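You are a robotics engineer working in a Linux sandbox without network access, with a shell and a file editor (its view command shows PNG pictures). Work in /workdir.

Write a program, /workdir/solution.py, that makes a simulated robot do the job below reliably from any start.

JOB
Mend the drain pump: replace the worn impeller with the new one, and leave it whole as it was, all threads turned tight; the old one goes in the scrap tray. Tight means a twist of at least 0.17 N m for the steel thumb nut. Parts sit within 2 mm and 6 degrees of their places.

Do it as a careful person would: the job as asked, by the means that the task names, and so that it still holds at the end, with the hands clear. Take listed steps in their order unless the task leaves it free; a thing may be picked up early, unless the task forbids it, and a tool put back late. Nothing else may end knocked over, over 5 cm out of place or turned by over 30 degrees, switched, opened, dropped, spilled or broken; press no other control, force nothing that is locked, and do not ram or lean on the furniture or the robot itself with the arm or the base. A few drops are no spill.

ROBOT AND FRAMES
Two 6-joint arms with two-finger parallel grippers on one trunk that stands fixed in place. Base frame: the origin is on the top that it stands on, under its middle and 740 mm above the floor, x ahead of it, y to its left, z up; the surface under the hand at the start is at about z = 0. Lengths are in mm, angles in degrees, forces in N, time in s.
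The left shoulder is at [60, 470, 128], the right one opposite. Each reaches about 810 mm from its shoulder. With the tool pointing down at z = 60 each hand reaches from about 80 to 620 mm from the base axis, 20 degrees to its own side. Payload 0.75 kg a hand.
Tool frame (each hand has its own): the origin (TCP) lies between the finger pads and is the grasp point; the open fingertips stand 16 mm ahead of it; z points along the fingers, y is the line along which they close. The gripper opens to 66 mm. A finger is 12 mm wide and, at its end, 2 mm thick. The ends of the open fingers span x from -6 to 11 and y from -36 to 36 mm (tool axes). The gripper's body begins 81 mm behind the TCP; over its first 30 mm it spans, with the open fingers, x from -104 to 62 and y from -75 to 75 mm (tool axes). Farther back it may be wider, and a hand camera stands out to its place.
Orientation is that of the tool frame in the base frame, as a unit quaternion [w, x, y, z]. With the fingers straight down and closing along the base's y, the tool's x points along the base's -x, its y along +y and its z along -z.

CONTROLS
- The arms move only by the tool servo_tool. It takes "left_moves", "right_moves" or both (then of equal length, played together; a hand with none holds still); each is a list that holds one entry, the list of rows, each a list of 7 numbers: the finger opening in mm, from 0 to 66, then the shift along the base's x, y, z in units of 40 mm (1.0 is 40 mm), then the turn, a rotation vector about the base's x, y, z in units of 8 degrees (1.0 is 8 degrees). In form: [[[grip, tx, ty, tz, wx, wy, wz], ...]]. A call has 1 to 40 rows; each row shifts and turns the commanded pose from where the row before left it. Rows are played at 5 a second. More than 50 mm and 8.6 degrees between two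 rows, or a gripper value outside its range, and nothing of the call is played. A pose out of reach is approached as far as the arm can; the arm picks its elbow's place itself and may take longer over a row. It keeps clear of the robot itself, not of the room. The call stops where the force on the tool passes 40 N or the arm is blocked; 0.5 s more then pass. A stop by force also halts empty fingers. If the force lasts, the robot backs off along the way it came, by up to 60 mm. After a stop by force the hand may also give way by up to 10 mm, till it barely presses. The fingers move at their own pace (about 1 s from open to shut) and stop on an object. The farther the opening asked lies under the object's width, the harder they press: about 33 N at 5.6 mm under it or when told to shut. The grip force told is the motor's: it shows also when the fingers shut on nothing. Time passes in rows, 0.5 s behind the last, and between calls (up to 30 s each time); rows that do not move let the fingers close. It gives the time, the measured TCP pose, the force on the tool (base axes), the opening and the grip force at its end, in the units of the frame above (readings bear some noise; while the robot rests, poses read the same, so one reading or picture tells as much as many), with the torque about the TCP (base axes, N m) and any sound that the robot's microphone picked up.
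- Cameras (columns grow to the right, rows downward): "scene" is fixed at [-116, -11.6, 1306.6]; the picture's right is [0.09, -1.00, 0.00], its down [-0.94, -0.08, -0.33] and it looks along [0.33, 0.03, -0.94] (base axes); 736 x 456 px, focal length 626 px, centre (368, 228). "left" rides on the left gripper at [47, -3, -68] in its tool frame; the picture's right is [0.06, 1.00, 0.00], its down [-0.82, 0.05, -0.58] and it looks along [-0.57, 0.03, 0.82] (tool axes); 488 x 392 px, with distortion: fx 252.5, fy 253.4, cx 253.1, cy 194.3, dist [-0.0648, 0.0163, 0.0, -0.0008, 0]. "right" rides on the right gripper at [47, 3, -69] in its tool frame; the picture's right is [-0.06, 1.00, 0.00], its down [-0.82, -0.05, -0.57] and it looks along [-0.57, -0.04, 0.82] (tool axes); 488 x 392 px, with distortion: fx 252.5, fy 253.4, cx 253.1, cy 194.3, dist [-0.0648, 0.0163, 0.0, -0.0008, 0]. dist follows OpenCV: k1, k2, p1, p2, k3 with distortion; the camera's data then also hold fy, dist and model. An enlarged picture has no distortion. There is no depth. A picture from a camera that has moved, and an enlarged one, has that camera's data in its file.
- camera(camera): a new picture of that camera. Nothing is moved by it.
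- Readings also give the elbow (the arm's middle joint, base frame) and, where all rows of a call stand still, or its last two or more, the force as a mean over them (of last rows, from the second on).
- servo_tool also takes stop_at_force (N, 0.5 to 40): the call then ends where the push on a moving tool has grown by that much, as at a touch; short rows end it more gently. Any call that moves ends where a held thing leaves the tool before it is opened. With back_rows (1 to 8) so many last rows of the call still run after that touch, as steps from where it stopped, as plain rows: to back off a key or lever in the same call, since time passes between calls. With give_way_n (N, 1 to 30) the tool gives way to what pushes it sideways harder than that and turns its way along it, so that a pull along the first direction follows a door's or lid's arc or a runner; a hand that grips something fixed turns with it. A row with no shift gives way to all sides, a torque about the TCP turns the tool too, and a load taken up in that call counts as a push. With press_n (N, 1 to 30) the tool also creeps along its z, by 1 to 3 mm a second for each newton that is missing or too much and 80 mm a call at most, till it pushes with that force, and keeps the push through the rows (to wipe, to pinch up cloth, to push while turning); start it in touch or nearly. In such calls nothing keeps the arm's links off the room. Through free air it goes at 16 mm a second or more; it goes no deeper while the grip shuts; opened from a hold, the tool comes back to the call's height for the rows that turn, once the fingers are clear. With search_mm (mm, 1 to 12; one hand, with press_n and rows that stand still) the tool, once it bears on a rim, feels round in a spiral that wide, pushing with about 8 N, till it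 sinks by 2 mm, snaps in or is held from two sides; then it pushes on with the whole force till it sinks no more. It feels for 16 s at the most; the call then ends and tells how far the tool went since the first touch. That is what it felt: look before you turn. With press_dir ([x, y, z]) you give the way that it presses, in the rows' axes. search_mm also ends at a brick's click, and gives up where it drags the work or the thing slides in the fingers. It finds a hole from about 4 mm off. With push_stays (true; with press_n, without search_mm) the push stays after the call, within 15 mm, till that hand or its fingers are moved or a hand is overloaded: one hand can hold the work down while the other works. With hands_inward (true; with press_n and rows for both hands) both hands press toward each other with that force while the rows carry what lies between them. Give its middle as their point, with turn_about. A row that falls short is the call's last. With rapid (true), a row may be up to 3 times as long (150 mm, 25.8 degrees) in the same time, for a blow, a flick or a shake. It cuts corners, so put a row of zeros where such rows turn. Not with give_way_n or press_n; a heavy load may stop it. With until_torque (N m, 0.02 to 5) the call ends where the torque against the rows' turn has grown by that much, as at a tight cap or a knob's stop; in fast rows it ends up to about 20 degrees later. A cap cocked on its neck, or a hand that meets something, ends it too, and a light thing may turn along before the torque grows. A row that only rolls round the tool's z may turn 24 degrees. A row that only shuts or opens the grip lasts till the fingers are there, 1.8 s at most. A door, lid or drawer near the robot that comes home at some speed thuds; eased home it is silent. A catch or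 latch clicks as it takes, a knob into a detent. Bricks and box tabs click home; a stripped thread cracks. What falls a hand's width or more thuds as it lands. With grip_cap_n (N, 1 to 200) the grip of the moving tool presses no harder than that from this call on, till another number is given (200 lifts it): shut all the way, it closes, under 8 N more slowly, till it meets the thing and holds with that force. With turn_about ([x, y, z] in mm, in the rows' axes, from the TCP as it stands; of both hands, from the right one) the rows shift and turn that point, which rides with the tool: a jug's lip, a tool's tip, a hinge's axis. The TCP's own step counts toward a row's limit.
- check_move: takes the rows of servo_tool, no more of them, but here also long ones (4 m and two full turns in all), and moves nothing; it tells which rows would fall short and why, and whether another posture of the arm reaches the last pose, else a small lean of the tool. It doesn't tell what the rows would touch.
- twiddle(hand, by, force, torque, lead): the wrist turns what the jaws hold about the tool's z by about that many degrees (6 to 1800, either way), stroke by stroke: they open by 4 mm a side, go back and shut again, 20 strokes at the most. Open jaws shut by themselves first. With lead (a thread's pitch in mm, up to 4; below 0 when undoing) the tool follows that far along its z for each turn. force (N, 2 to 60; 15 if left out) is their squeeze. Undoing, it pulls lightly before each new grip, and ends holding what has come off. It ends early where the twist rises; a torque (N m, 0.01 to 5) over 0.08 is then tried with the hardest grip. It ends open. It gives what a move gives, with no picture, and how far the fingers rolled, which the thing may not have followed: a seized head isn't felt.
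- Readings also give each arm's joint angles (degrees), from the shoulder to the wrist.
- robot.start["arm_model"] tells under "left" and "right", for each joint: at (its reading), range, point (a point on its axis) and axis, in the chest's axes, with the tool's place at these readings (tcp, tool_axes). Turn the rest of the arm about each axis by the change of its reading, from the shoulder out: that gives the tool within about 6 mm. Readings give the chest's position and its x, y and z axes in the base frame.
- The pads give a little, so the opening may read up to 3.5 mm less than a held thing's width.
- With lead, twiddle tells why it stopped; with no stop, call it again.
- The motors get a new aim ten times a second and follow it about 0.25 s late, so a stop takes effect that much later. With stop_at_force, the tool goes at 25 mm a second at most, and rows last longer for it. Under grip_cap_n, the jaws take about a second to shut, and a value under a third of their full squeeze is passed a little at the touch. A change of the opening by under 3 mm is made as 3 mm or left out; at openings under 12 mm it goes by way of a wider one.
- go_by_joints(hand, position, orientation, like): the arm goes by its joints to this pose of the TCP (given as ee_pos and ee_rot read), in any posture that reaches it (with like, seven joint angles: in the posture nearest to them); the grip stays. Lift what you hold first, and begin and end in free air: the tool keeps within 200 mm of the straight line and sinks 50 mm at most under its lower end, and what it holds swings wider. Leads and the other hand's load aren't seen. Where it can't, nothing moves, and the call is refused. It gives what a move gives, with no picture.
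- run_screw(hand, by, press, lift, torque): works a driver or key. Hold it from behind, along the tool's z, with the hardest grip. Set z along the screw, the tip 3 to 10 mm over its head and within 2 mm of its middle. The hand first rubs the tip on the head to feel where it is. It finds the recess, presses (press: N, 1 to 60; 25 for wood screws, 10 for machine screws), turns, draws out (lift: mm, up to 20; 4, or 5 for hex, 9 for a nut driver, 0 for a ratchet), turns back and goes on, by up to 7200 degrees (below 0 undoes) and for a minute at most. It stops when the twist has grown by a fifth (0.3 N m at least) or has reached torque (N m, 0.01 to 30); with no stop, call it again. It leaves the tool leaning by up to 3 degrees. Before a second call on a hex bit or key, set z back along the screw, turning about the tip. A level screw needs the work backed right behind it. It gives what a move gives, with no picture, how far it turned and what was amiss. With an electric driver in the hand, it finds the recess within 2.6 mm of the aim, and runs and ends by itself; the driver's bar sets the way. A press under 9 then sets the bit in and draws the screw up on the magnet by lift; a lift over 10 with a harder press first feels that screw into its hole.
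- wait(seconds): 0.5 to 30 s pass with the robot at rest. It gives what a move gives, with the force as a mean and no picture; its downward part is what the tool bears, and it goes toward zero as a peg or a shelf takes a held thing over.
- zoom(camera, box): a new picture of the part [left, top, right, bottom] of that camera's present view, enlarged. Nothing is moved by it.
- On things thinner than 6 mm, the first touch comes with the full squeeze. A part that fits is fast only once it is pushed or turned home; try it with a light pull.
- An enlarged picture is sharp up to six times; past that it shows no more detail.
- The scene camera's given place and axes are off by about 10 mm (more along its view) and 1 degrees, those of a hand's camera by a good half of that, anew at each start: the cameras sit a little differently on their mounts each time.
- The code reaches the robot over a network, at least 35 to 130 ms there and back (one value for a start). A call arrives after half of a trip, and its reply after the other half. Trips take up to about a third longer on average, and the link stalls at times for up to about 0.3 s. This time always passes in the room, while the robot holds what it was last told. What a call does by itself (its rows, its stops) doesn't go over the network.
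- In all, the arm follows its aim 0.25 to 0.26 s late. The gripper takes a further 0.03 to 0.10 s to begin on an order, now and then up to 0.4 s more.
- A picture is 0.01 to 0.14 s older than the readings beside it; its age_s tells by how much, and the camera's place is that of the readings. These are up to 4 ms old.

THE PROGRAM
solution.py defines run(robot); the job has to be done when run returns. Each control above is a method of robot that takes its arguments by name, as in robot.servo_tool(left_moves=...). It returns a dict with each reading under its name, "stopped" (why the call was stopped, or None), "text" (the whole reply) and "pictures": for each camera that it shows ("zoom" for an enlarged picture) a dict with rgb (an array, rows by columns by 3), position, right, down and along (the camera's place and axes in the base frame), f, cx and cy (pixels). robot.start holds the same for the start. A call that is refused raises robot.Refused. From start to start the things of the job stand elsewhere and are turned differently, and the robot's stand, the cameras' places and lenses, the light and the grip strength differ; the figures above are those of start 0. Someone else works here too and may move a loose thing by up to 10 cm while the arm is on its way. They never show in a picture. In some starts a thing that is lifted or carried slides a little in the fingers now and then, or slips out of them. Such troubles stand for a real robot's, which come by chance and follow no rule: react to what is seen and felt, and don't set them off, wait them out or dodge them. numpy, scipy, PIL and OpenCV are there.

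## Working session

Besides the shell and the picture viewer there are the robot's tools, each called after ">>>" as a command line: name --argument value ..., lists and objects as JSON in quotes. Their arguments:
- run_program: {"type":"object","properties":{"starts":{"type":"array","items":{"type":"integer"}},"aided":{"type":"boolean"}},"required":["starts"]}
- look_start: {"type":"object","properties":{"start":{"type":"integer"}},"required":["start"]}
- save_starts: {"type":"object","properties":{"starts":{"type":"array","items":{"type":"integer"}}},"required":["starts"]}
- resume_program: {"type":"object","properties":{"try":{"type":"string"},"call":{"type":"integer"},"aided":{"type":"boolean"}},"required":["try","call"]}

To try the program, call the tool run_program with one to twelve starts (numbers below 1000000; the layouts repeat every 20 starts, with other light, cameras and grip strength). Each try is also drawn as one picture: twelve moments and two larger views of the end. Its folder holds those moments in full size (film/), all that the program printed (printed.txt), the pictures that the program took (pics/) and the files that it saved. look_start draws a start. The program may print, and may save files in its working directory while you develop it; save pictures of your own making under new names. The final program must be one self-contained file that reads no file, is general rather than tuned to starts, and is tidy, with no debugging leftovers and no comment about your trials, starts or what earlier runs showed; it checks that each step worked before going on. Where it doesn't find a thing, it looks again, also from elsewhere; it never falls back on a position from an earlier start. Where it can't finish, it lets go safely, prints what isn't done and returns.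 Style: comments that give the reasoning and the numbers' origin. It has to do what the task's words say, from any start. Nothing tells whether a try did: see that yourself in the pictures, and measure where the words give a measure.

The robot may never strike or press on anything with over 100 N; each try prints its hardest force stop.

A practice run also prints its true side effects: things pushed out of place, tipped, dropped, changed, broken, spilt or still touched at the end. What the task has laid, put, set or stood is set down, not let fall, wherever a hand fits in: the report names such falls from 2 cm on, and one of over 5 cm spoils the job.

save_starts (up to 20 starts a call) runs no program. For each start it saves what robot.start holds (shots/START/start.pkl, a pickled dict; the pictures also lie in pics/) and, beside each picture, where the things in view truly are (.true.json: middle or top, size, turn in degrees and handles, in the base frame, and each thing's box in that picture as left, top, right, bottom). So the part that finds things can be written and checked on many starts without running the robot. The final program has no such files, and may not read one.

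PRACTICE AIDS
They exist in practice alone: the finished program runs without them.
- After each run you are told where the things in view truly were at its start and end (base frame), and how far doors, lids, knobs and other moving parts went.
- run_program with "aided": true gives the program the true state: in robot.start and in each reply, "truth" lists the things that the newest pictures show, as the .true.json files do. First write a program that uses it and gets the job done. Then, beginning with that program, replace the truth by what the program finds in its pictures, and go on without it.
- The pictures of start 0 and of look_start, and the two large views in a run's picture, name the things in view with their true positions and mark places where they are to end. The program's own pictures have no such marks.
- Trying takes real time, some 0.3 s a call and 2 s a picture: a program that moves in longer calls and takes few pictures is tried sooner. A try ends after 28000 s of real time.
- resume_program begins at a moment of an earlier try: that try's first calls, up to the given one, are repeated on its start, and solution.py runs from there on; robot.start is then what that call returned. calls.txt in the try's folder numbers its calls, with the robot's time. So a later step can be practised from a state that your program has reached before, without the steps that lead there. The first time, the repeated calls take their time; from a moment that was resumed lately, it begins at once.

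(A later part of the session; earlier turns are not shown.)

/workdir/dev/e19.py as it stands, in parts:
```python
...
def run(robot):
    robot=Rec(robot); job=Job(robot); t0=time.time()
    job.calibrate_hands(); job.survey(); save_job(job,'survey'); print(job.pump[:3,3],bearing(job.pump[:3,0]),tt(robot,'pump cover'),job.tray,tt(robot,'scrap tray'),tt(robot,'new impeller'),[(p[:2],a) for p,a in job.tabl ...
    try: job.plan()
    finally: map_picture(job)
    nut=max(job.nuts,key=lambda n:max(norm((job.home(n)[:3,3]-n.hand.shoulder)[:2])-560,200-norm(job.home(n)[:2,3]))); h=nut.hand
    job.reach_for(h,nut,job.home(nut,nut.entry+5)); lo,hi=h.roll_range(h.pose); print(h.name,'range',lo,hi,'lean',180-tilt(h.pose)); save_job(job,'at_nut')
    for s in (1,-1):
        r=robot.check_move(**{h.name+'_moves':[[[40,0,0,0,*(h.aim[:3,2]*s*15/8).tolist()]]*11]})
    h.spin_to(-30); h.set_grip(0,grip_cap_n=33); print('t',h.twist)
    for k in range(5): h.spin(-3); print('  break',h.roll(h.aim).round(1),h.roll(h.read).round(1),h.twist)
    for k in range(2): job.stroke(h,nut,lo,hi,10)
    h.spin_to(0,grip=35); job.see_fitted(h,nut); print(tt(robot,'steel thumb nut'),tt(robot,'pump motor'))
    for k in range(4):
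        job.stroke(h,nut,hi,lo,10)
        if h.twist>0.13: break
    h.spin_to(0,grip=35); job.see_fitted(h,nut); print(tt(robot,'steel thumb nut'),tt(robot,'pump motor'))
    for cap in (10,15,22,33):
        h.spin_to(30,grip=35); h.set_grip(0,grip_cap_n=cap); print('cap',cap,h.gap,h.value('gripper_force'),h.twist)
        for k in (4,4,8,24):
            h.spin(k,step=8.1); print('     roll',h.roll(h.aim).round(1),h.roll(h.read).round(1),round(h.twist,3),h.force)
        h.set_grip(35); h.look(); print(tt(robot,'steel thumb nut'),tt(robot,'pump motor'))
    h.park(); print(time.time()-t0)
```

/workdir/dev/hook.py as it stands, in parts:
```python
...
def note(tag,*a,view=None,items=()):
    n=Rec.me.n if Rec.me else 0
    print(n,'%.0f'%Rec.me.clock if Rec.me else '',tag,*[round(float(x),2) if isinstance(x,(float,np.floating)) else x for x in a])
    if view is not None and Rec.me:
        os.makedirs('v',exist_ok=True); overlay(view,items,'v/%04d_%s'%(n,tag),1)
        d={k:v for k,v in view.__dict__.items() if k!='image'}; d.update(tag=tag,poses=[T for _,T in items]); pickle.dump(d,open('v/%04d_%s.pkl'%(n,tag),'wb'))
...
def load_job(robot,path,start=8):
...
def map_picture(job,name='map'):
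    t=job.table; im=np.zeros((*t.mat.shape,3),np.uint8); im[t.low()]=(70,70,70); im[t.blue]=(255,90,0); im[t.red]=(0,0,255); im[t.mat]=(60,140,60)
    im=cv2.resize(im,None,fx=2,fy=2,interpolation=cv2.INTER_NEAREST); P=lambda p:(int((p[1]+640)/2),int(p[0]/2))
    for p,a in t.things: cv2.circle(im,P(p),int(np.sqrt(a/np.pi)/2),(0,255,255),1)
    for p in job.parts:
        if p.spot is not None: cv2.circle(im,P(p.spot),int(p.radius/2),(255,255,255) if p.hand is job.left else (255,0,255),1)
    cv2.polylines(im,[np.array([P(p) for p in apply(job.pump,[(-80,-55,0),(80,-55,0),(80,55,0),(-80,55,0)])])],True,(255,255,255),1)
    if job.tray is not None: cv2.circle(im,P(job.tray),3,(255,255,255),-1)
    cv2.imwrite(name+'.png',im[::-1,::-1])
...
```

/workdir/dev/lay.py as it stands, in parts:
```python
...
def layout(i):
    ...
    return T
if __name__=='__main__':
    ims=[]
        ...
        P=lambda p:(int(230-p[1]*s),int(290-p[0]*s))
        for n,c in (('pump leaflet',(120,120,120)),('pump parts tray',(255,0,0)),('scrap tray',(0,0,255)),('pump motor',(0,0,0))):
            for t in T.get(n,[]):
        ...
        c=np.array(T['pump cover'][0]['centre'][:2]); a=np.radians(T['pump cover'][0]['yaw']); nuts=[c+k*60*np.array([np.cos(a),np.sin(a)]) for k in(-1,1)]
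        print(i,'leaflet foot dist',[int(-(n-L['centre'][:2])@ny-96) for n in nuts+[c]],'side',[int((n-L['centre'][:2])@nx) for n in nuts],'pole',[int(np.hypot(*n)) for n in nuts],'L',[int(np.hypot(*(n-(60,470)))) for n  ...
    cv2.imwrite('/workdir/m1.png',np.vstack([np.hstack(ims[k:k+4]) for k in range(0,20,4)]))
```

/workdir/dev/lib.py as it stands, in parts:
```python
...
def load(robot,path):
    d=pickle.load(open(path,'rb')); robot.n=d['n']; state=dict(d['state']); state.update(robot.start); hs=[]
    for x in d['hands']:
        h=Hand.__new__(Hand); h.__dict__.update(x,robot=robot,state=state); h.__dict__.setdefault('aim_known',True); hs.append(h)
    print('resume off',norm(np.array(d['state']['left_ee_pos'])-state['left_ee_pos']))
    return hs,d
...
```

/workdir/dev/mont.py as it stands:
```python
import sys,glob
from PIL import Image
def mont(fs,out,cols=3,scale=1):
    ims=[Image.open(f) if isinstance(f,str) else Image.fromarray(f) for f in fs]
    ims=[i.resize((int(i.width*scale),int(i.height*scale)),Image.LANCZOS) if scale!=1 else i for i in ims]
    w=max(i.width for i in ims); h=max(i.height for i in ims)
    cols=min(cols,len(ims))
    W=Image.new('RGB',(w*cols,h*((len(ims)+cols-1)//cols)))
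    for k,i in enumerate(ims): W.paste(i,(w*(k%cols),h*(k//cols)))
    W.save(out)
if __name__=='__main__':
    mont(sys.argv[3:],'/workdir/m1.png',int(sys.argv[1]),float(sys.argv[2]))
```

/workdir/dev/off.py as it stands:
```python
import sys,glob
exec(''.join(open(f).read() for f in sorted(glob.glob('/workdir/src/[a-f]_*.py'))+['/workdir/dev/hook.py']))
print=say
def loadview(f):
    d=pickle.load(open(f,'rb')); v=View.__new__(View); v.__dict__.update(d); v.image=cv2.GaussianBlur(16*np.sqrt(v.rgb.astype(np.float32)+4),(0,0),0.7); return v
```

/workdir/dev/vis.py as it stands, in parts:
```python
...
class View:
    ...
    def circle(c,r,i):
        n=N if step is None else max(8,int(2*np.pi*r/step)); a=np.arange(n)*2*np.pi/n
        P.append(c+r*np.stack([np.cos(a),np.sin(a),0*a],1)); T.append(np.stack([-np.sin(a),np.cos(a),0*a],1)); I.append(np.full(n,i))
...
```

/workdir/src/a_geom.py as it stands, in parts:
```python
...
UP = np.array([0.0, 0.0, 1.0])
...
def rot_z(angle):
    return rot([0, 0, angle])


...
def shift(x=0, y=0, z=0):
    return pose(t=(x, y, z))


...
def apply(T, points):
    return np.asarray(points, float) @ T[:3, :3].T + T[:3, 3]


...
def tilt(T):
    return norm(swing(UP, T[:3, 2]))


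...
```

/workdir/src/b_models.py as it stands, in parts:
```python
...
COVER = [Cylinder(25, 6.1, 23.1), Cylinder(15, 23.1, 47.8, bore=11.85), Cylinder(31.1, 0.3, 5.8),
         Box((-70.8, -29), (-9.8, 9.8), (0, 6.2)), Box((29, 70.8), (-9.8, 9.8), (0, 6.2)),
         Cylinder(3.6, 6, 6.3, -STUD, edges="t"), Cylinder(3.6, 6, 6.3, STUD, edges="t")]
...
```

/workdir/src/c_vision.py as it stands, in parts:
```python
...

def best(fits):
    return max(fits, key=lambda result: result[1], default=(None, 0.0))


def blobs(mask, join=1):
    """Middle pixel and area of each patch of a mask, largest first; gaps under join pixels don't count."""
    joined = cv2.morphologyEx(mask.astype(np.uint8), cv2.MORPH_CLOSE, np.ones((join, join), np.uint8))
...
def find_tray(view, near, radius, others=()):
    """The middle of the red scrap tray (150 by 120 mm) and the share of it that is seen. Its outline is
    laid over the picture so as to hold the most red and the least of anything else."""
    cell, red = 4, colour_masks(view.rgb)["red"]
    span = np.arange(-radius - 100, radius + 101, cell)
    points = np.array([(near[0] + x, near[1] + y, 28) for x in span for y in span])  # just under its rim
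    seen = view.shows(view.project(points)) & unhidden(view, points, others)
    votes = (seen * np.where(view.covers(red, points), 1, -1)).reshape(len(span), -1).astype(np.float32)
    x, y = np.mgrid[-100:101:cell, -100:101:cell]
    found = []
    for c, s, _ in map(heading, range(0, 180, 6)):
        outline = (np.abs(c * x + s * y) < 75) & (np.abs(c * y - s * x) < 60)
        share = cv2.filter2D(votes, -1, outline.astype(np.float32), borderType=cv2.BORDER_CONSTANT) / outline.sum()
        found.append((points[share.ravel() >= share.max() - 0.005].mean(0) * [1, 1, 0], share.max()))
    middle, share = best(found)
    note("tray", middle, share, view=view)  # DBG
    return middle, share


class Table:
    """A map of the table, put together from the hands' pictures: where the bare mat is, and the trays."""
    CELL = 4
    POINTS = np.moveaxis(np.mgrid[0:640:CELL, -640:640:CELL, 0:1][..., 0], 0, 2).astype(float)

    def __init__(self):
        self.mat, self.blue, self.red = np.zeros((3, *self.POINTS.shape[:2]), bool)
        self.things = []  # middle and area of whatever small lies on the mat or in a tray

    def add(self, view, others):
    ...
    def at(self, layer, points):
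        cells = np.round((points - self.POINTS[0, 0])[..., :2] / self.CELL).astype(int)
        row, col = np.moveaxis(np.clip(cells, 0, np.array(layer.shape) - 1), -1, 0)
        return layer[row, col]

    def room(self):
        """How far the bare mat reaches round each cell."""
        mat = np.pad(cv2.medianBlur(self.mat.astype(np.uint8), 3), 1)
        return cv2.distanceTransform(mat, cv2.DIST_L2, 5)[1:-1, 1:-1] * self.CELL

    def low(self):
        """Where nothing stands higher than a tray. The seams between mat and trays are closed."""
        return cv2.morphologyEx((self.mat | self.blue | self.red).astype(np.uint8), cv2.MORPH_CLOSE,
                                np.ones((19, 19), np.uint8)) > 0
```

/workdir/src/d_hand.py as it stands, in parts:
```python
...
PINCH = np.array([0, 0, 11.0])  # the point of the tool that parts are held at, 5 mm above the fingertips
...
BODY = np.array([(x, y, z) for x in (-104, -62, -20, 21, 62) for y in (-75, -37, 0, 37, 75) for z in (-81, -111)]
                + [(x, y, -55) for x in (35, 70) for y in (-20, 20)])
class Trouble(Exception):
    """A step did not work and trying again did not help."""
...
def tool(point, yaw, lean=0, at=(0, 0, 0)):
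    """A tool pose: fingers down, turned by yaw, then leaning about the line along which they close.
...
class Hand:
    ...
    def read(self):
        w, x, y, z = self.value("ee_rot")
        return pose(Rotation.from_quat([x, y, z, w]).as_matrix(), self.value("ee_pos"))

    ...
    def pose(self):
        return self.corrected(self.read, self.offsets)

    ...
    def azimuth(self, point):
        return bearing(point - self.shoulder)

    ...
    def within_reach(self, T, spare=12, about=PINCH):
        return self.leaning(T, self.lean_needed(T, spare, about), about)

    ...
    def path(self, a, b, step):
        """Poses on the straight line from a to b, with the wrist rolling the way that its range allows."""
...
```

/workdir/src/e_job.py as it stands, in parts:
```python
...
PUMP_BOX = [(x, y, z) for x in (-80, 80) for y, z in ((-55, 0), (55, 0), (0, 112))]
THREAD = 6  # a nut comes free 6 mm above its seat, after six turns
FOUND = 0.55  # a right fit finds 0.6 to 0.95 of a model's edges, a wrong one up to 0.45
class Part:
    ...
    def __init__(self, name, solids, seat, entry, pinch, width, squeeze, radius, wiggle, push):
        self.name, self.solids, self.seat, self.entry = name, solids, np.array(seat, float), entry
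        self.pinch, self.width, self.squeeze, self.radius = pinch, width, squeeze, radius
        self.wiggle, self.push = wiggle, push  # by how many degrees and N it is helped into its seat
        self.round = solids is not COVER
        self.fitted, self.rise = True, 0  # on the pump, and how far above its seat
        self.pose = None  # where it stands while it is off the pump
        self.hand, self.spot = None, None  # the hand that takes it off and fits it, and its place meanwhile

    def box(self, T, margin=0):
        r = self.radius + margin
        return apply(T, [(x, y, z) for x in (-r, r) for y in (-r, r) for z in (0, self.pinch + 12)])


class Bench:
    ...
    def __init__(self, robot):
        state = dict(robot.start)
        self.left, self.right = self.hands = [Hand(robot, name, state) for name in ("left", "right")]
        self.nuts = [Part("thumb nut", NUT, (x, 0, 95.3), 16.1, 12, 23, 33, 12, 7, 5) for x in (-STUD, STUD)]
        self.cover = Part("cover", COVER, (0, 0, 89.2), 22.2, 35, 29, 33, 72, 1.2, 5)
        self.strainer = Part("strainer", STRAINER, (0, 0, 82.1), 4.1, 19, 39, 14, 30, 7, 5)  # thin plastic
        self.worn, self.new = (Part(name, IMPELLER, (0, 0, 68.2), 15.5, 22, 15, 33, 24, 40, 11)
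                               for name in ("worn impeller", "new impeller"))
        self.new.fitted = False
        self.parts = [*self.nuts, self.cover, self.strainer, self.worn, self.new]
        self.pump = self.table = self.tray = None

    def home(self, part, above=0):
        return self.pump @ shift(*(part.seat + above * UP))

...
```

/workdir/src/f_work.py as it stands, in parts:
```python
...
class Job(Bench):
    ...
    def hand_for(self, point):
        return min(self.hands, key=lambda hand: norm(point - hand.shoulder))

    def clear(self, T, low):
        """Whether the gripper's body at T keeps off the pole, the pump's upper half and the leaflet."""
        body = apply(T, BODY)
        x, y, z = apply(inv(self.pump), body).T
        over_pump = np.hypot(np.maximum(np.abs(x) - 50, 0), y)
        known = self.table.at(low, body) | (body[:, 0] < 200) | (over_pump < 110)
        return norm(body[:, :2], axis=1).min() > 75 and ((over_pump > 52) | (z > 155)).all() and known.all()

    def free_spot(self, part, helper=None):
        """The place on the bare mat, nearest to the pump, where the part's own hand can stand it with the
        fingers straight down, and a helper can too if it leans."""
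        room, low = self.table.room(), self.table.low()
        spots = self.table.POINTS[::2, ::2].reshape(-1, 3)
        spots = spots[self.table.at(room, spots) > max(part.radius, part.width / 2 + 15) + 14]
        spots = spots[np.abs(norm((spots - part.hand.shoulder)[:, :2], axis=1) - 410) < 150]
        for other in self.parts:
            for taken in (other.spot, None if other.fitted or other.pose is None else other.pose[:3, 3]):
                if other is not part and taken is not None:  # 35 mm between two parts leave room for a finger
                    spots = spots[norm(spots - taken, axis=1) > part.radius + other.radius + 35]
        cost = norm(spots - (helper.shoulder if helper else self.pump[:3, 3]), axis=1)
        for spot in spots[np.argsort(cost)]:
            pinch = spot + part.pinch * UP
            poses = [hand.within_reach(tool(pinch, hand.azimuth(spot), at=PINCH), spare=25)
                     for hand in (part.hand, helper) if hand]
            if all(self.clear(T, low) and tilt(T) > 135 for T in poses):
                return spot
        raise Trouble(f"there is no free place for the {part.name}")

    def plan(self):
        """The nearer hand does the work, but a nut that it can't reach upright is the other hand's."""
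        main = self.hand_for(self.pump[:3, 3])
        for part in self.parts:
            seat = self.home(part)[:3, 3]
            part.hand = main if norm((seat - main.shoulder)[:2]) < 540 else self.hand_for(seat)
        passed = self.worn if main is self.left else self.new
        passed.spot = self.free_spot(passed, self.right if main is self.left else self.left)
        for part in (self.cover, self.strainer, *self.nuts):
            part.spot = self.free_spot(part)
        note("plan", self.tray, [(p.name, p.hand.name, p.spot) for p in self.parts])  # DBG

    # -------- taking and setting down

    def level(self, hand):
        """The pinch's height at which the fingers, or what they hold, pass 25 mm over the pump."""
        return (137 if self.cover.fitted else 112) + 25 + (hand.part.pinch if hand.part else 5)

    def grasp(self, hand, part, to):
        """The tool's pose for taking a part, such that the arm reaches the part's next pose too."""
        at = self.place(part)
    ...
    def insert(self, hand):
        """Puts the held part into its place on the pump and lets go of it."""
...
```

```bash
cd /workdir && cat > dev/t3.py <<'EOF'
exec(open('/workdir/dev/off.py').read())
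class R:
    start={}
    n=0
for s in (13,14,15):
    r=R(); r.start=pickle.load(open('/workdir/shots/%d/start.pkl'%s,'rb'))
    job,d=load_job(r,'/workdir/runs/026_start%d/ck_survey.pkl'%s,s)
    main=job.hand_for(job.pump[:3,3]); part=job.worn if main is job.left else job.new; helper=job.right if main is job.left else job.left; part.hand=main
    room,low=job.table.room(),job.table.low()
    spots=job.table.POINTS[::2,::2].reshape(-1,3); print(len(spots))
    spots = spots[job.table.at(room, spots) > max(part.radius, part.width / 2 + 15) + 14]; print(len(spots))
    spots = spots[np.abs(norm((spots - part.hand.shoulder)[:, :2], axis=1) - 410) < 150]; print(len(spots))
    cost = norm(spots - helper.shoulder, axis=1)
    for spot in spots[np.argsort(cost)][:200:12]:
        pinch = spot + part.pinch * UP
        poses = [hand.within_reach(tool(pinch, hand.azimuth(spot), at=PINCH), spare=25) for hand in (part.hand, helper)]
        print(spot,[(job.clear(T,low),round(tilt(T))) for T in poses])
EOF
python3 dev/t3.py
```

```text
resume off 185.76875410035996
12800
3064
1640
[56. 88.  0.] [(np.False_, 0), (np.False_, 0)]
[72. 80.  0.] [(np.False_, 0), (np.False_, 0)]
[48. 72.  0.] [(np.False_, 0), (np.False_, 0)]
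[128.  72.   0.] [(np.False_, 0), (np.False_, 0)]
[112.  64.   0.] [(np.False_, 0), (np.False_, 0)]
[88. 56.  0.] [(np.False_, 0), (np.False_, 0)]
[200.  72.   0.] [(np.True_, 0), (np.False_, 0)]
[160.  56.   0.] [(np.True_, 0), (np.False_, 0)]
[96. 40.  0.] [(np.False_, 0), (np.False_, 0)]
[136.  40.   0.] [(np.False_, 0), (np.False_, 0)]
[104.  32.   0.] [(np.False_, 0), (np.False_, 0)]
[144.  32.   0.] [(np.False_, 0), (np.False_, 0)]
[216.  48.   0.] [(np.True_, 0), (np.False_, 0)]
[208.  40.   0.] [(np.True_, 0), (np.False_, 0)]
[240.  48.   0.] [(np.True_, 0), (np.False_, 0)]
[184.  24.   0.] [(np.False_, 0), (np.False_, 0)]
[168.  16.   0.] [(np.False_, 0), (np.False_, 0)]
resume off 309.05080488489267
12800
3736
1401
[ 56. -88.   0.] [(np.False_, 0), (np.False_, 0)]
[ 72. -80.   0.] [(np.False_, 0), (np.False_, 0)]
[ 48. -72.   0.] [(np.False_, 0), (np.False_, 0)]
[ 56. -64.   0.] [(np.False_, 0), (np.False_, 0)]
[136. -64.   0.] [(np.False_, 0), (np.False_, 0)]
[ 72. -48.   0.] [(np.False_, 0), (np.False_, 0)]
[112. -40.   0.] [(np.False_, 0), (np.False_, 0)]
[104. -24.   0.] [(np.False_, 0), (np.False_, 0)]
[88.  0.  0.] [(np.False_, 0), (np.False_, 0)]
[104.  24.   0.] [(np.False_, 0), (np.False_, 0)]
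[88. 48.  0.] [(np.False_, 0), (np.False_, 0)]
[72. 64.  0.] [(np.False_, 0), (np.False_, 0)]
[80. 72.  0.] [(np.False_, 0), (np.False_, 0)]
[80. 80.  0.] [(np.False_, 0), (np.False_, 0)]
[48. 88.  0.] [(np.False_, 0), (np.False_, 0)]
[152.  88.   0.] [(np.False_, 0), (np.False_, 0)]
[112.  96.   0.] [(np.False_, 0), (np.False_, 0)]
resume off 366.3010510495431
12800
4008
1996
[64. 88.  0.] [(np.False_, 0), (np.False_, 0)]
[72. 80.  0.] [(np.False_, 0), (np.False_, 0)]
[72. 72.  0.] [(np.False_, 0), (np.False_, 0)]
[136.  72.   0.] [(np.False_, 0), (np.False_, 0)]
[120.  64.   0.] [(np.False_, 0), (np.False_, 0)]
[104.  56.   0.] [(np.False_, 0), (np.False_, 0)]
[176.  64.   0.] [(np.True_, 0), (np.True_, 0)]
[128.  48.   0.] [(np.False_, 0), (np.False_, 0)]
[184.  56.   0.] [(np.True_, 0), (np.True_, 0)]
[224.  64.   0.] [(np.True_, 0), (np.True_, 0)]
[192.  48.   0.] [(np.True_, 0), (np.True_, 0)]
[96. 24.  0.] [(np.False_, 0), (np.False_, 0)]
[240.  56.   0.] [(np.True_, 0), (np.True_, 0)]
[96. 16.  0.] [(np.False_, 0), (np.False_, 0)]
[224.  40.   0.] [(np.True_, 0), (np.True_, 0)]
[104.   8.   0.] [(np.False_, 0), (np.False_, 0)]
[136.   8.   0.] [(np.False_, 0), (np.False_, 0)]
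```

```bash
cd /workdir && python3 - <<'EOF'
import re
p='src/f_work.py'; s=open(p).read()
s=s.replace("if all(self.clear(T, low) and tilt(T) > 135 for T in poses):","if all(self.clear(T, low) and T[2, 2] < -0.7 for T in poses):")
open(p,'w').write(s)
p='dev/t3.py'; s=open(p).read()
s=s[:s.index("    main=job")]+"    t0=time.time(); job.plan(); print(time.time()-t0); map_picture(job,'/workdir/map%d'%s)\n"
open(p,'w').write(s)
EOF
python3 dev/t3.py; python3 dev/mont.py 3 1 map13.png map14.png map15.png; rm map1?.png
```

```text
resume off 185.76875410035996
0  plan [ 266. -340.    0.] [('thumb nut', 'right', array([ 328., -528.,    0.])), ('thumb nut', 'right', array([ 544., -408.,    0.])), ('cover', 'right', array([ 424., -432.,    0.])), ('strainer', 'right', array([272.,   0.,   0.])), ('worn impeller', 'right', None), ('new impeller', 'right', array([160.,  80.,   0.]))]
0.27379631996154785
resume off 309.05080488489267Traceback (most recent call last):
  File "/workdir/dev/t3.py", line 8, in <module>
    t0=time.time(); job.plan(); print(time.time()-t0); map_picture(job,'/workdir/map%d'%s)
                    ~~~~~~~~^^
  File "<string>", line 1056, in plan
  File "<string>", line 1047, in free_spot
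Trouble: there is no free place for the worn impeller
Traceback (most recent call last):
  File "/workdir/dev/mont.py", line 12, in <module>
    mont(sys.argv[3:],'/workdir/m1.png',int(sys.argv[1]),float(sys.argv[2]))
    ~~~~^^^^^^^^^^^^^^^^^^^^^^^^^^^^^^^^^^^^^^^^^^^^^^^^^^^^^^^^^^^^^^^^^^^^
  File "/workdir/dev/mont.py", line 4, in mont
    ims=[Image.open(f) if isinstance(f,str) else Image.fromarray(f) for f in fs]
         ~~~~~~~~~~^^^
FileNotFoundError: [Errno 2] No such file or directory: 'map14.png'
```

View /workdir/m1.png

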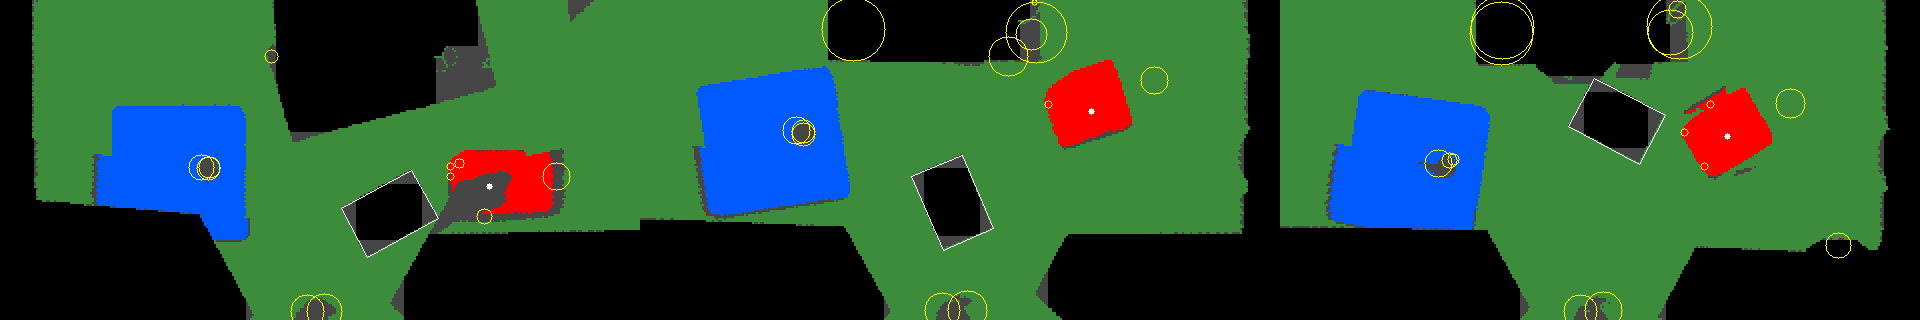

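```bash
cd /workdir && python3 dev/lay.py | sed 's/leaflet foot dist/lf/'
```

```text
0 lf [165, 84, 125] side [-17, 71] pole [328, 409] L [507, 625, 566] R [572, 543, 554] []
1 lf [232, 261, 246] side [-125, -8] pole [191, 225] L [511, 623, 567] R [464, 345, 404] []
2 lf [107, 175, 141] side [-19, 79] pole [405, 334] L [533, 576, 552] R [630, 510, 570] []
3 lf [163, 204, 183] side [-16, 95] pole [383, 302] L [424, 482, 450] R [692, 572, 632] []
4 lf [223, 135, 179] side [-62, 19] pole [291, 387] L [519, 632, 575] R [528, 508, 515] []
5 lf [187, 208, 198] side [83, 201] pole [309, 295] L [503, 598, 549] R [559, 444, 501] []
6 lf [188, 195, 192] side [-160, -40] pole [358, 310] L [422, 510, 464] R [669, 554, 611] []
7 lf [197, 112, 155] side [26, 111] pole [334, 431] L [563, 679, 621] R [524, 509, 513] []
8 lf [187, 234, 211] side [-103, 6] pole [288, 215] L [452, 520, 484] R [585, 468, 526] []
9 lf [125, 172, 149] side [-133, -23] pole [344, 288] L [450, 527, 486] R [636, 517, 577] []
10 lf [128, 207, 168] side [-93, -2] pole [321, 259] L [539, 591, 562] R [536, 419, 477] []
11 lf [83, 159, 121] side [-229, -136] pole [388, 304] L [454, 502, 474] R [676, 556, 616] []
12 lf [183, 277, 230] side [-27, 46] pole [306, 189] L [464, 465, 460] R [591, 509, 548] []
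13 lf [200, 171, 185] side [-119, -2] pole [212, 317] L [575, 692, 633] R [401, 333, 364] []
14 lf [224, 335, 280] side [11, 58] pole [291, 178] L [488, 492, 487] R [557, 476, 515] []
15 lf [85, 143, 114] side [11, 116] pole [427, 381] L [584, 641, 610] R [608, 490, 549] []
16 lf [199, 112, 155] side [-35, 48] pole [297, 378] L [476, 592, 534] R [573, 542, 554] []
17 lf [137, 124, 130] side [-104, 14] pole [373, 382] L [475, 583, 529] R [644, 556, 599] []
18 lf [269, 180, 225] side [-95, -14] pole [267, 333] L [403, 517, 460] R [608, 569, 586] []
19 lf [171, 288, 230] side [-133, -104] pole [345, 225] L [480, 455, 463] R [613, 539, 574] []
```

View /workdir/m1.png

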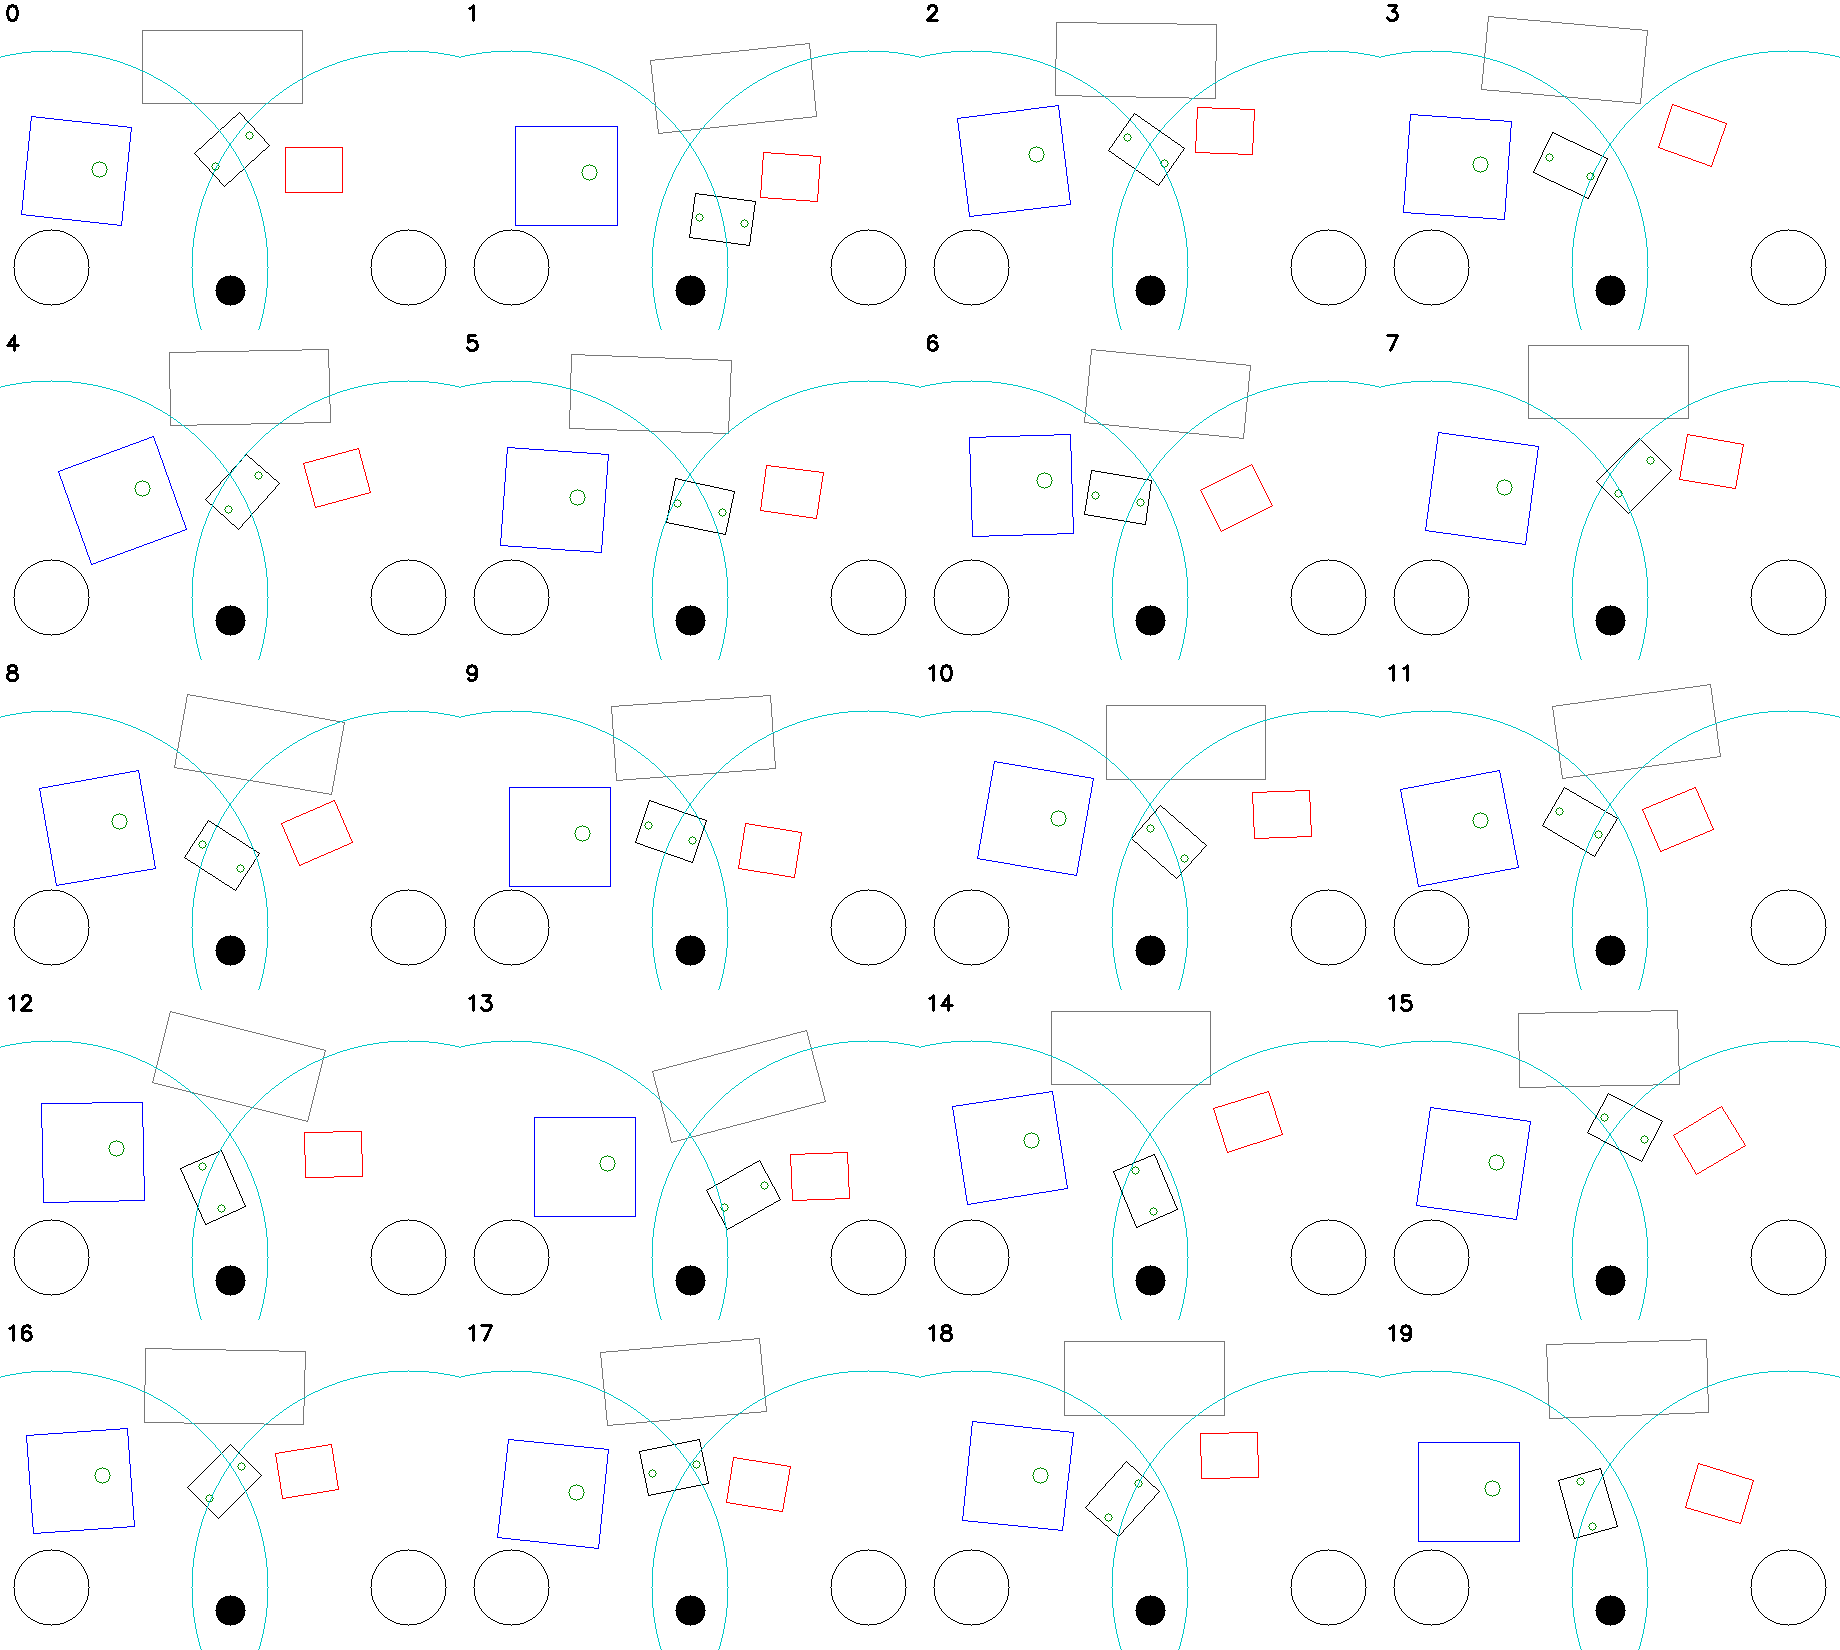

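```bash
cd /workdir && python3 - <<'EOF'
p='src/f_work.py'; s=open(p).read()
a=s.index("    def free_spot("); b=s.index("    # -------- taking and setting down")
s=s[:a]+'''    def free_spot(self, part, hands):
        """A place on the bare mat or in the parts tray where the first of these hands can stand a part with
        the fingers straight down, and a second can too if it leans. It is the nearest to the pump, or to that
        second hand."""
        table, low = self.table, self.table.low()
        spots = table.POINTS[::2, ::2].reshape(-1, 3)
        spots = spots[table.at(table.room(), spots) > max(part.radius, part.width / 2 + 15) + 14]
        spots = spots[np.abs(norm((spots - hands[0].shoulder)[:, :2], axis=1) - 410) < 150]
        for other in self.parts:
            for taken in (other.spot, None if other.fitted or other.pose is None else other.pose[:3, 3]):
                if other is not part and taken is not None:  # 35 mm between two parts leave room for a finger
                    spots = spots[norm(spots - taken, axis=1) > part.radius + other.radius + 35]
        cost = norm(spots - (hands[1].shoulder if hands[1:] else self.pump[:3, 3]), axis=1)
        for spot in spots[np.argsort(cost)]:
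            poses = [hand.within_reach(tool(spot + part.pinch * UP, hand.azimuth(spot), at=PINCH), spare=25)
                     for hand in hands]
            if all(self.clear(T, low) and T[2, 2] < -0.7 for T in poses):
                return table.floor(spot)
        raise Trouble(f"there is no free place for the {part.name}")

    def plan(self):
        """Gives each part to a hand that reaches its seat upright, and a place to wait. The scrap tray is on
        the right and the parts tray on the left, so an impeller may have to change hands on the mat."""
        main = self.hand_for(self.pump[:3, 3])
        wishes = {self.worn: self.right, self.new: self.left}
        for part in self.parts:
            seat, wish = self.home(part)[:3, 3], wishes.get(part, main)
            part.hand = wish if norm((seat - wish.shoulder)[:2]) < 550 else self.hand_for(seat)
        for part, wish in wishes.items():
            if part.hand is not wish:
                part.spot = self.free_spot(part, (part.hand, wish))
        for part in (self.cover, self.strainer, *self.nuts):
            part.spot = self.free_spot(part, (part.hand,))
        note("plan", self.tray, [(p.name, p.hand.name, p.spot) for p in self.parts])  # DBG

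'''+s[b:]
open(p,'w').write(s)
p='src/c_vision.py'; s=open(p).read()
a=s.index("    def room(self)"); b=s.index("    def low(self)")
s=s[:a]+'''    def floor(self, point):
        """The point of the mat, or of a tray's floor, under this one."""
        return np.r_[point[:2], TRAY_FLOOR * self.at((self.blue | self.red) & ~self.mat, point)]

    def room(self):
        """How far the bare mat, or the parts tray's floor, reaches round each cell. Seen from aside, that
        tray's low rim hides or mimics up to 20 mm of its floor."""
        def reach(layer):
            padded = np.pad(cv2.medianBlur(layer.astype(np.uint8), 3), 1)
            return cv2.distanceTransform(padded, cv2.DIST_L2, 5)[1:-1, 1:-1] * self.CELL
        return np.maximum(reach(self.mat), reach(self.blue & ~self.mat) - 20)

'''+s[b:]
s=s.replace('''class Table:
''','''TRAY_FLOOR = 4  # how high the floors of both trays lie


class Table:
''').replace("\n\n\n\n\ndef best","\n\n\ndef best")
open(p,'w').write(s)
EOF
cat > dev/t4.py <<'EOF'
exec(open('/workdir/dev/off.py').read())
sys.path.insert(0,'/workdir/dev'); from lay import layout
def synth(i,dp=(0,0)):
    class R: start=pickle.load(open('/workdir/shots/%d/start.pkl'%i,'rb'))
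    job=Job(R()); L=layout(i); c=L['pump cover'][0]; job.pump=pose(rot_z(L['pump motor'][0]['yaw']),(c['centre'][0]+dp[0],c['centre'][1]+dp[1],0))
    t=job.table=Table(); P=t.POINTS
    def rect(x,m=0,T=None):
        q=apply(inv(pose(rot_z(x['yaw']),(*x['centre'][:2],0))),P); return (np.abs(q[...,0])<x['size'][0]/2+m)&(np.abs(q[...,1])<x['size'][1]/2+m)
    n=np.array(L['new impeller'][0]['centre'])*[1,1,0]
    t.blue=rect(L['pump parts tray'][0],8)&(norm(P-n,axis=2)>26); t.red=rect(L['scrap tray'][0],12)
    q=apply(inv(job.pump),P); pump=(np.abs(q[...,0])<82)&(np.abs(q[...,1])<58)
    t.mat=~rect(L['pump parts tray'][0],2)&~rect(L['scrap tray'][0],2)&~rect(L['pump leaflet'][0],3)&~pump&(norm(P,axis=2)>60)&((P[...,0]>185)|(np.abs(P[...,1])<70+P[...,0]*0.55))&(np.abs(P[...,1])<570)
    job.new.pose=shift(*n); job.tray=np.array(L['scrap tray'][0]['centre']); return job
if __name__=='__main__':
    ims=[]
    for i in range(20):
        job=synth(i); note=lambda *a:0
        try: job.plan()
        except Trouble as e: print(i,e)
        map_picture(job,'/tmp/m'); im=cv2.imread('/tmp/m.png'); cv2.putText(im,str(i),(5,310),0,.8,(255,255,255),2); ims.append(cv2.resize(im,None,fx=.7,fy=.7,interpolation=cv2.INTER_AREA))
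    cv2.imwrite('/workdir/m1.png',np.vstack([np.hstack(ims[k:k+4]) for k in range(0,20,4)]))
EOF
python3 dev/t4.py
```

```text
1 there is no free place for the new impeller
10 there is no free place for the new impeller
18 there is no free place for the cover
19 there is no free place for the worn impeller
```

View /workdir/m1.png

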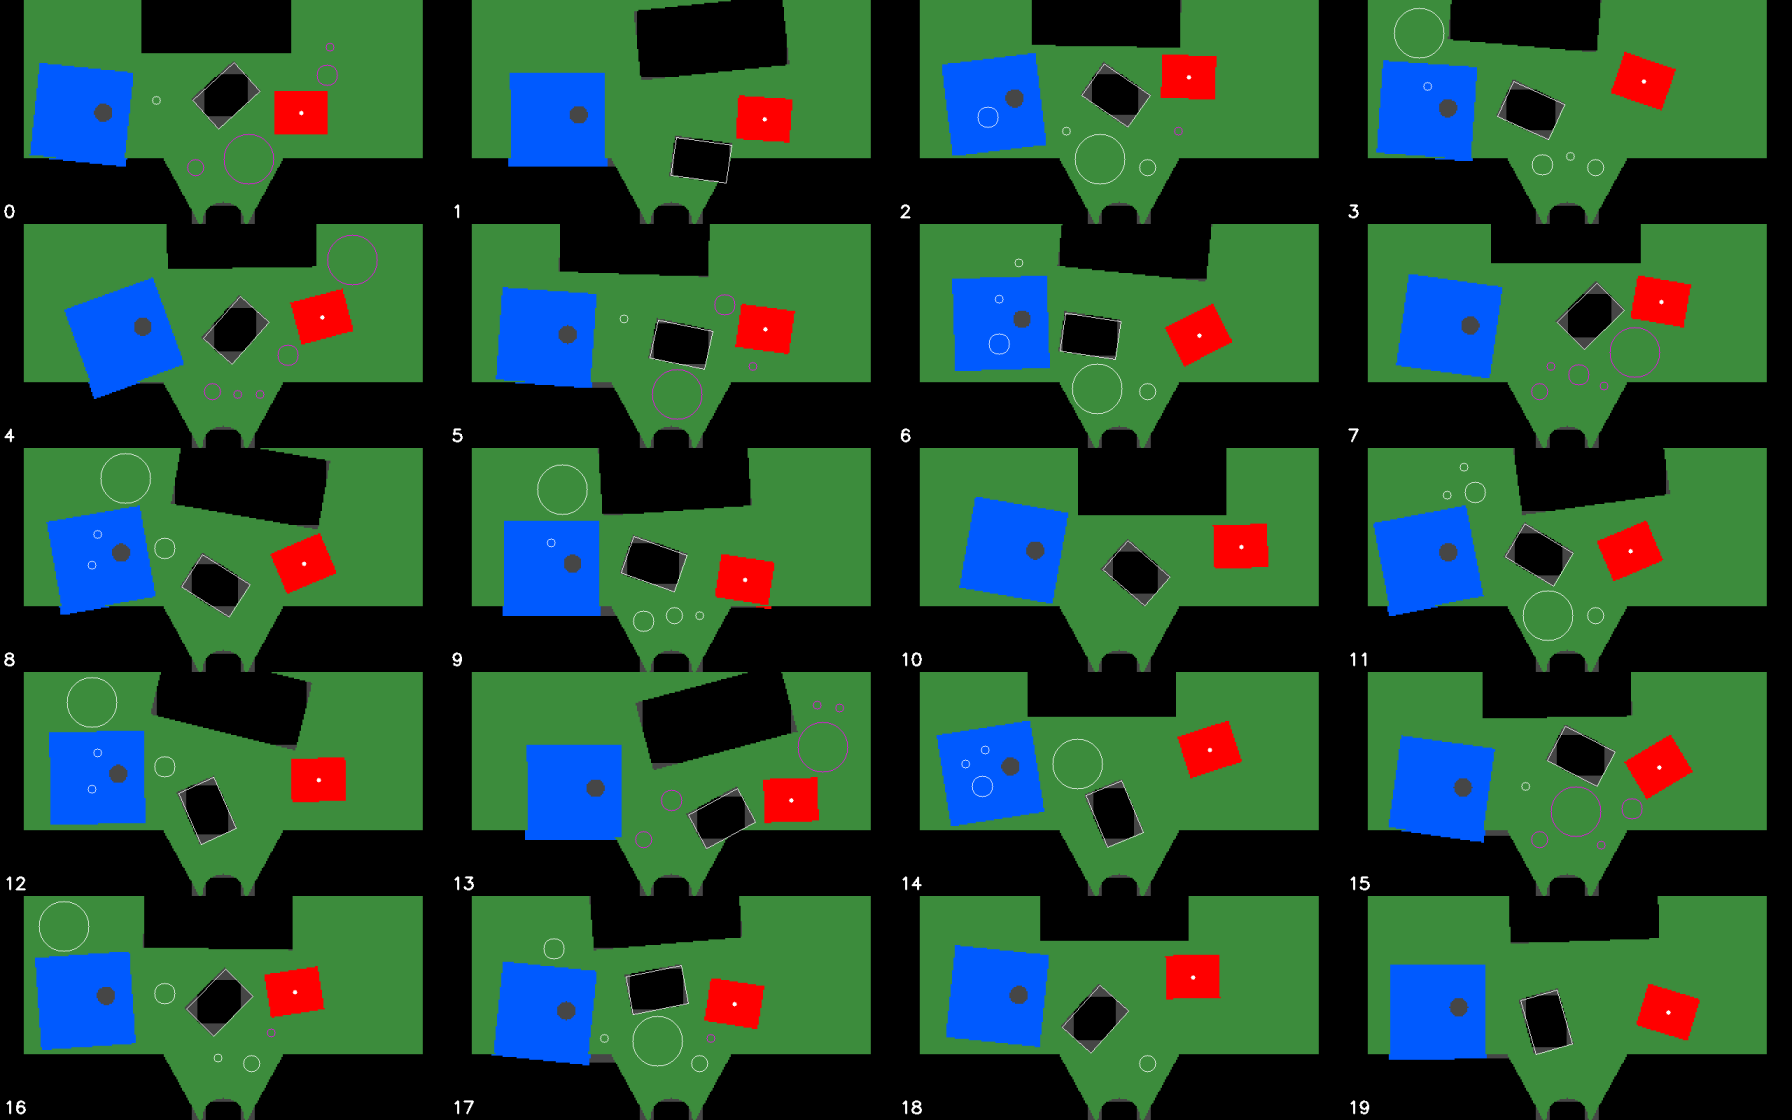

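```bash
cd /workdir && python3 - <<'EOF'
import sys; sys.path.insert(0,'dev')
from lay import layout
for i in (0,1,13): print(layout(i)['pump leaflet'][0])
EOF
```

```text
{'name': 'pump leaflet', 'centre': [587.0, 20.0, 133.0], 'size': [420.0, 193.0, 265.0], 'yaw': -90.0, 'tilt': 0, 'foot_top_z': [0.0, 265.0], 'box': [282, 35, 490, 176]}
{'name': 'pump leaflet', 'centre': [530.0, -115.0, 133.0], 'size': [420.0, 193.0, 265.0], 'yaw': -84.0, 'tilt': 0, 'foot_top_z': [0.0, 265.0], 'box': [406, 103, 634, 356]}
{'name': 'pump leaflet', 'centre': [509.0, -129.0, 133.0], 'size': [420.0, 193.0, 265.0], 'yaw': -75.0, 'tilt': 0, 'foot_top_z': [0.0, 265.0], 'box': [275, 122, 423, 295]}
```

View /workdir/start0/pics/000_scene.png

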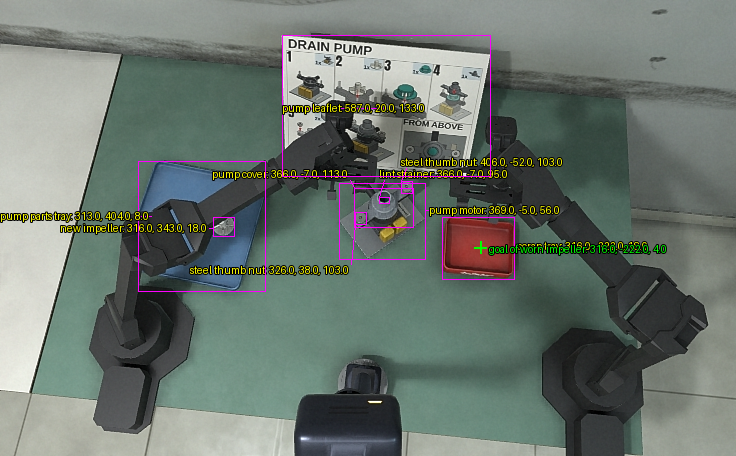

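```bash
cd /workdir && python3 - <<'EOF'
p='src/f_work.py'; s=open(p).read()
a=s.index("    def clear("); b=s.index("    def plan(")
s=s[:a]+'''    def clear(self, T, low):
        """Whether the gripper's body and camera at T keep 10 mm off the pump, and off the pole and the leaflet.
        That leans back by 0.5 mm for each mm of height, and shows in the map as what is not low."""
        x, y, z = apply(inv(T) @ self.pump, PUMP_TOP).T
        hit = (np.abs(y) < 85) & (np.abs(x + 21) < 93) & (z < -71) | (np.abs(y) < 35) & (np.abs(x - 45) < 45) & (z < -40)
        body = apply(T, BODY)
        feet = body * [1, 1, 0] - np.outer(body[:, 2], [0.4, 0, 0])
        free = self.table.at(low, feet) | (feet[:, 0] < 200) | (norm(feet - self.pump[:3, 3], axis=1) < 110)
        return not hit.any() and free.all() and norm(body[:, :2], axis=1).min() > 75

    def free_spot(self, part, hands):
        """A pose on the bare mat or in the parts tray where the first of these hands can stand a part with the
        fingers straight down, and a second can too if it leans. It is the nearest to the pump, or to that
        second hand."""
        table, hand = self.table, hands[0]
        room, low, need = table.room(), table.low(), max(part.radius, part.width / 2 + 15) + 14
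        points = table.POINTS[::2, ::2].reshape(-1, 3)
        points = points[(table.at(room, points) > need) & (np.abs(norm((points - hand.shoulder)[:, :2], axis=1) - 410) < 155)]
        taken = [(other.radius, other.footing(T)) for other in self.parts if other is not part
                 for T in (other.spot, None if other.fitted else other.pose) if T is not None]
        cost = norm(points - (hands[1].shoulder if hands[1:] else self.pump[:3, 3]), axis=1)
        for point in points[np.argsort(cost)]:
            turn = rot_z(hand.azimuth(point) - hand.azimuth(self.pump[:3, 3]))  # the wrist stays straight
            spot = pose(turn @ self.pump[:3, :3], point)
            footing = part.footing(spot)
            # 35 mm between two parts leave room for a finger.
            if (table.at(room, footing).min() > need
                    and all(norm(footing[:, None] - feet, axis=2).min() > part.radius + r + 35 for r, feet in taken)):
                poses = [h.within_reach(tool(point + part.pinch * UP, h.azimuth(point), at=PINCH), 8 if h is hand else 25)
                         for h in hands]
                if all(self.clear(T, low) and T[2, 2] < -0.7 for T in poses):
                    return shift(z=table.floor(point)) @ spot
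        raise Trouble(f"there is no free place for the {part.name}")

'''+s[b:]
s=s.replace("[(p.name, p.hand.name, p.spot) for p in self.parts]","[(p.name[:5], p.hand.name, None if p.spot is None else p.spot[:3, 3]) for p in self.parts]")
open(p,'w').write(s)
p='src/c_vision.py'; s=open(p).read()
s=s.replace('''        """The point of the mat, or of a tray's floor, under this one."""
        return np.r_[point[:2], TRAY_FLOOR * self.at((self.blue | self.red) & ~self.mat, point)]''','''        """The height of the mat, or of a tray's floor, at this point."""
        return TRAY_FLOOR * self.at((self.blue | self.red) & ~self.mat, point)''')
open(p,'w').write(s)
p='src/e_job.py'; s=open(p).read()
s=s.replace('''THREAD = 6 ''','''PUMP_TOP = [(x, 0, 112) for x in range(-72, 73, 24)] + [(0, y, 90) for y in (-32, 32, 62)] + [(0, 0, 137)]
THREAD = 6 ''')
s=s.replace('''        self.round = solids is not COVER
''','''        self.round = solids is not COVER
        self.ears = 0 if self.round else 41  # how far they stand out beyond the radius
''')
s=s.replace('''        r = self.radius + margin
        return apply(T, [(x, y, z) for x in (-r, r) for y in (-r, r) for z in (0, self.pinch + 12)])
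''','''        r = self.radius + self.ears + margin
        return apply(T, [(x, y, z) for x in (-r, r) for y in (-r, r) for z in (0, self.pinch + 12)])

    def footing(self, T):
        """The middles of circles of the part's radius that cover it at T."""
        return apply(T, [(x, 0, 0) for x in (-self.ears, 0, self.ears)])
''')
s=s.replace("22.2, 35, 29, 33, 72, 1.2, 5)","22.2, 35, 29, 33, 31, 1.2, 5)")
open(p,'w').write(s)
p='dev/hook.py'; s=open(p).read()
s=s.replace("if p.spot is not None: cv2.circle(im,P(p.spot),int(p.radius/2),(255,255,255) if p.hand is job.left else (255,0,255),1)","for q in [] if p.spot is None else p.footing(p.spot): cv2.circle(im,P(q),int(p.radius/2),(255,255,255) if p.hand is job.left else (255,0,255),1)")
open(p,'w').write(s)
EOF
time python3 dev/t4.py
```

```text
real	0m3.105s
user	0m2.955s
sys	0m0.251s
```

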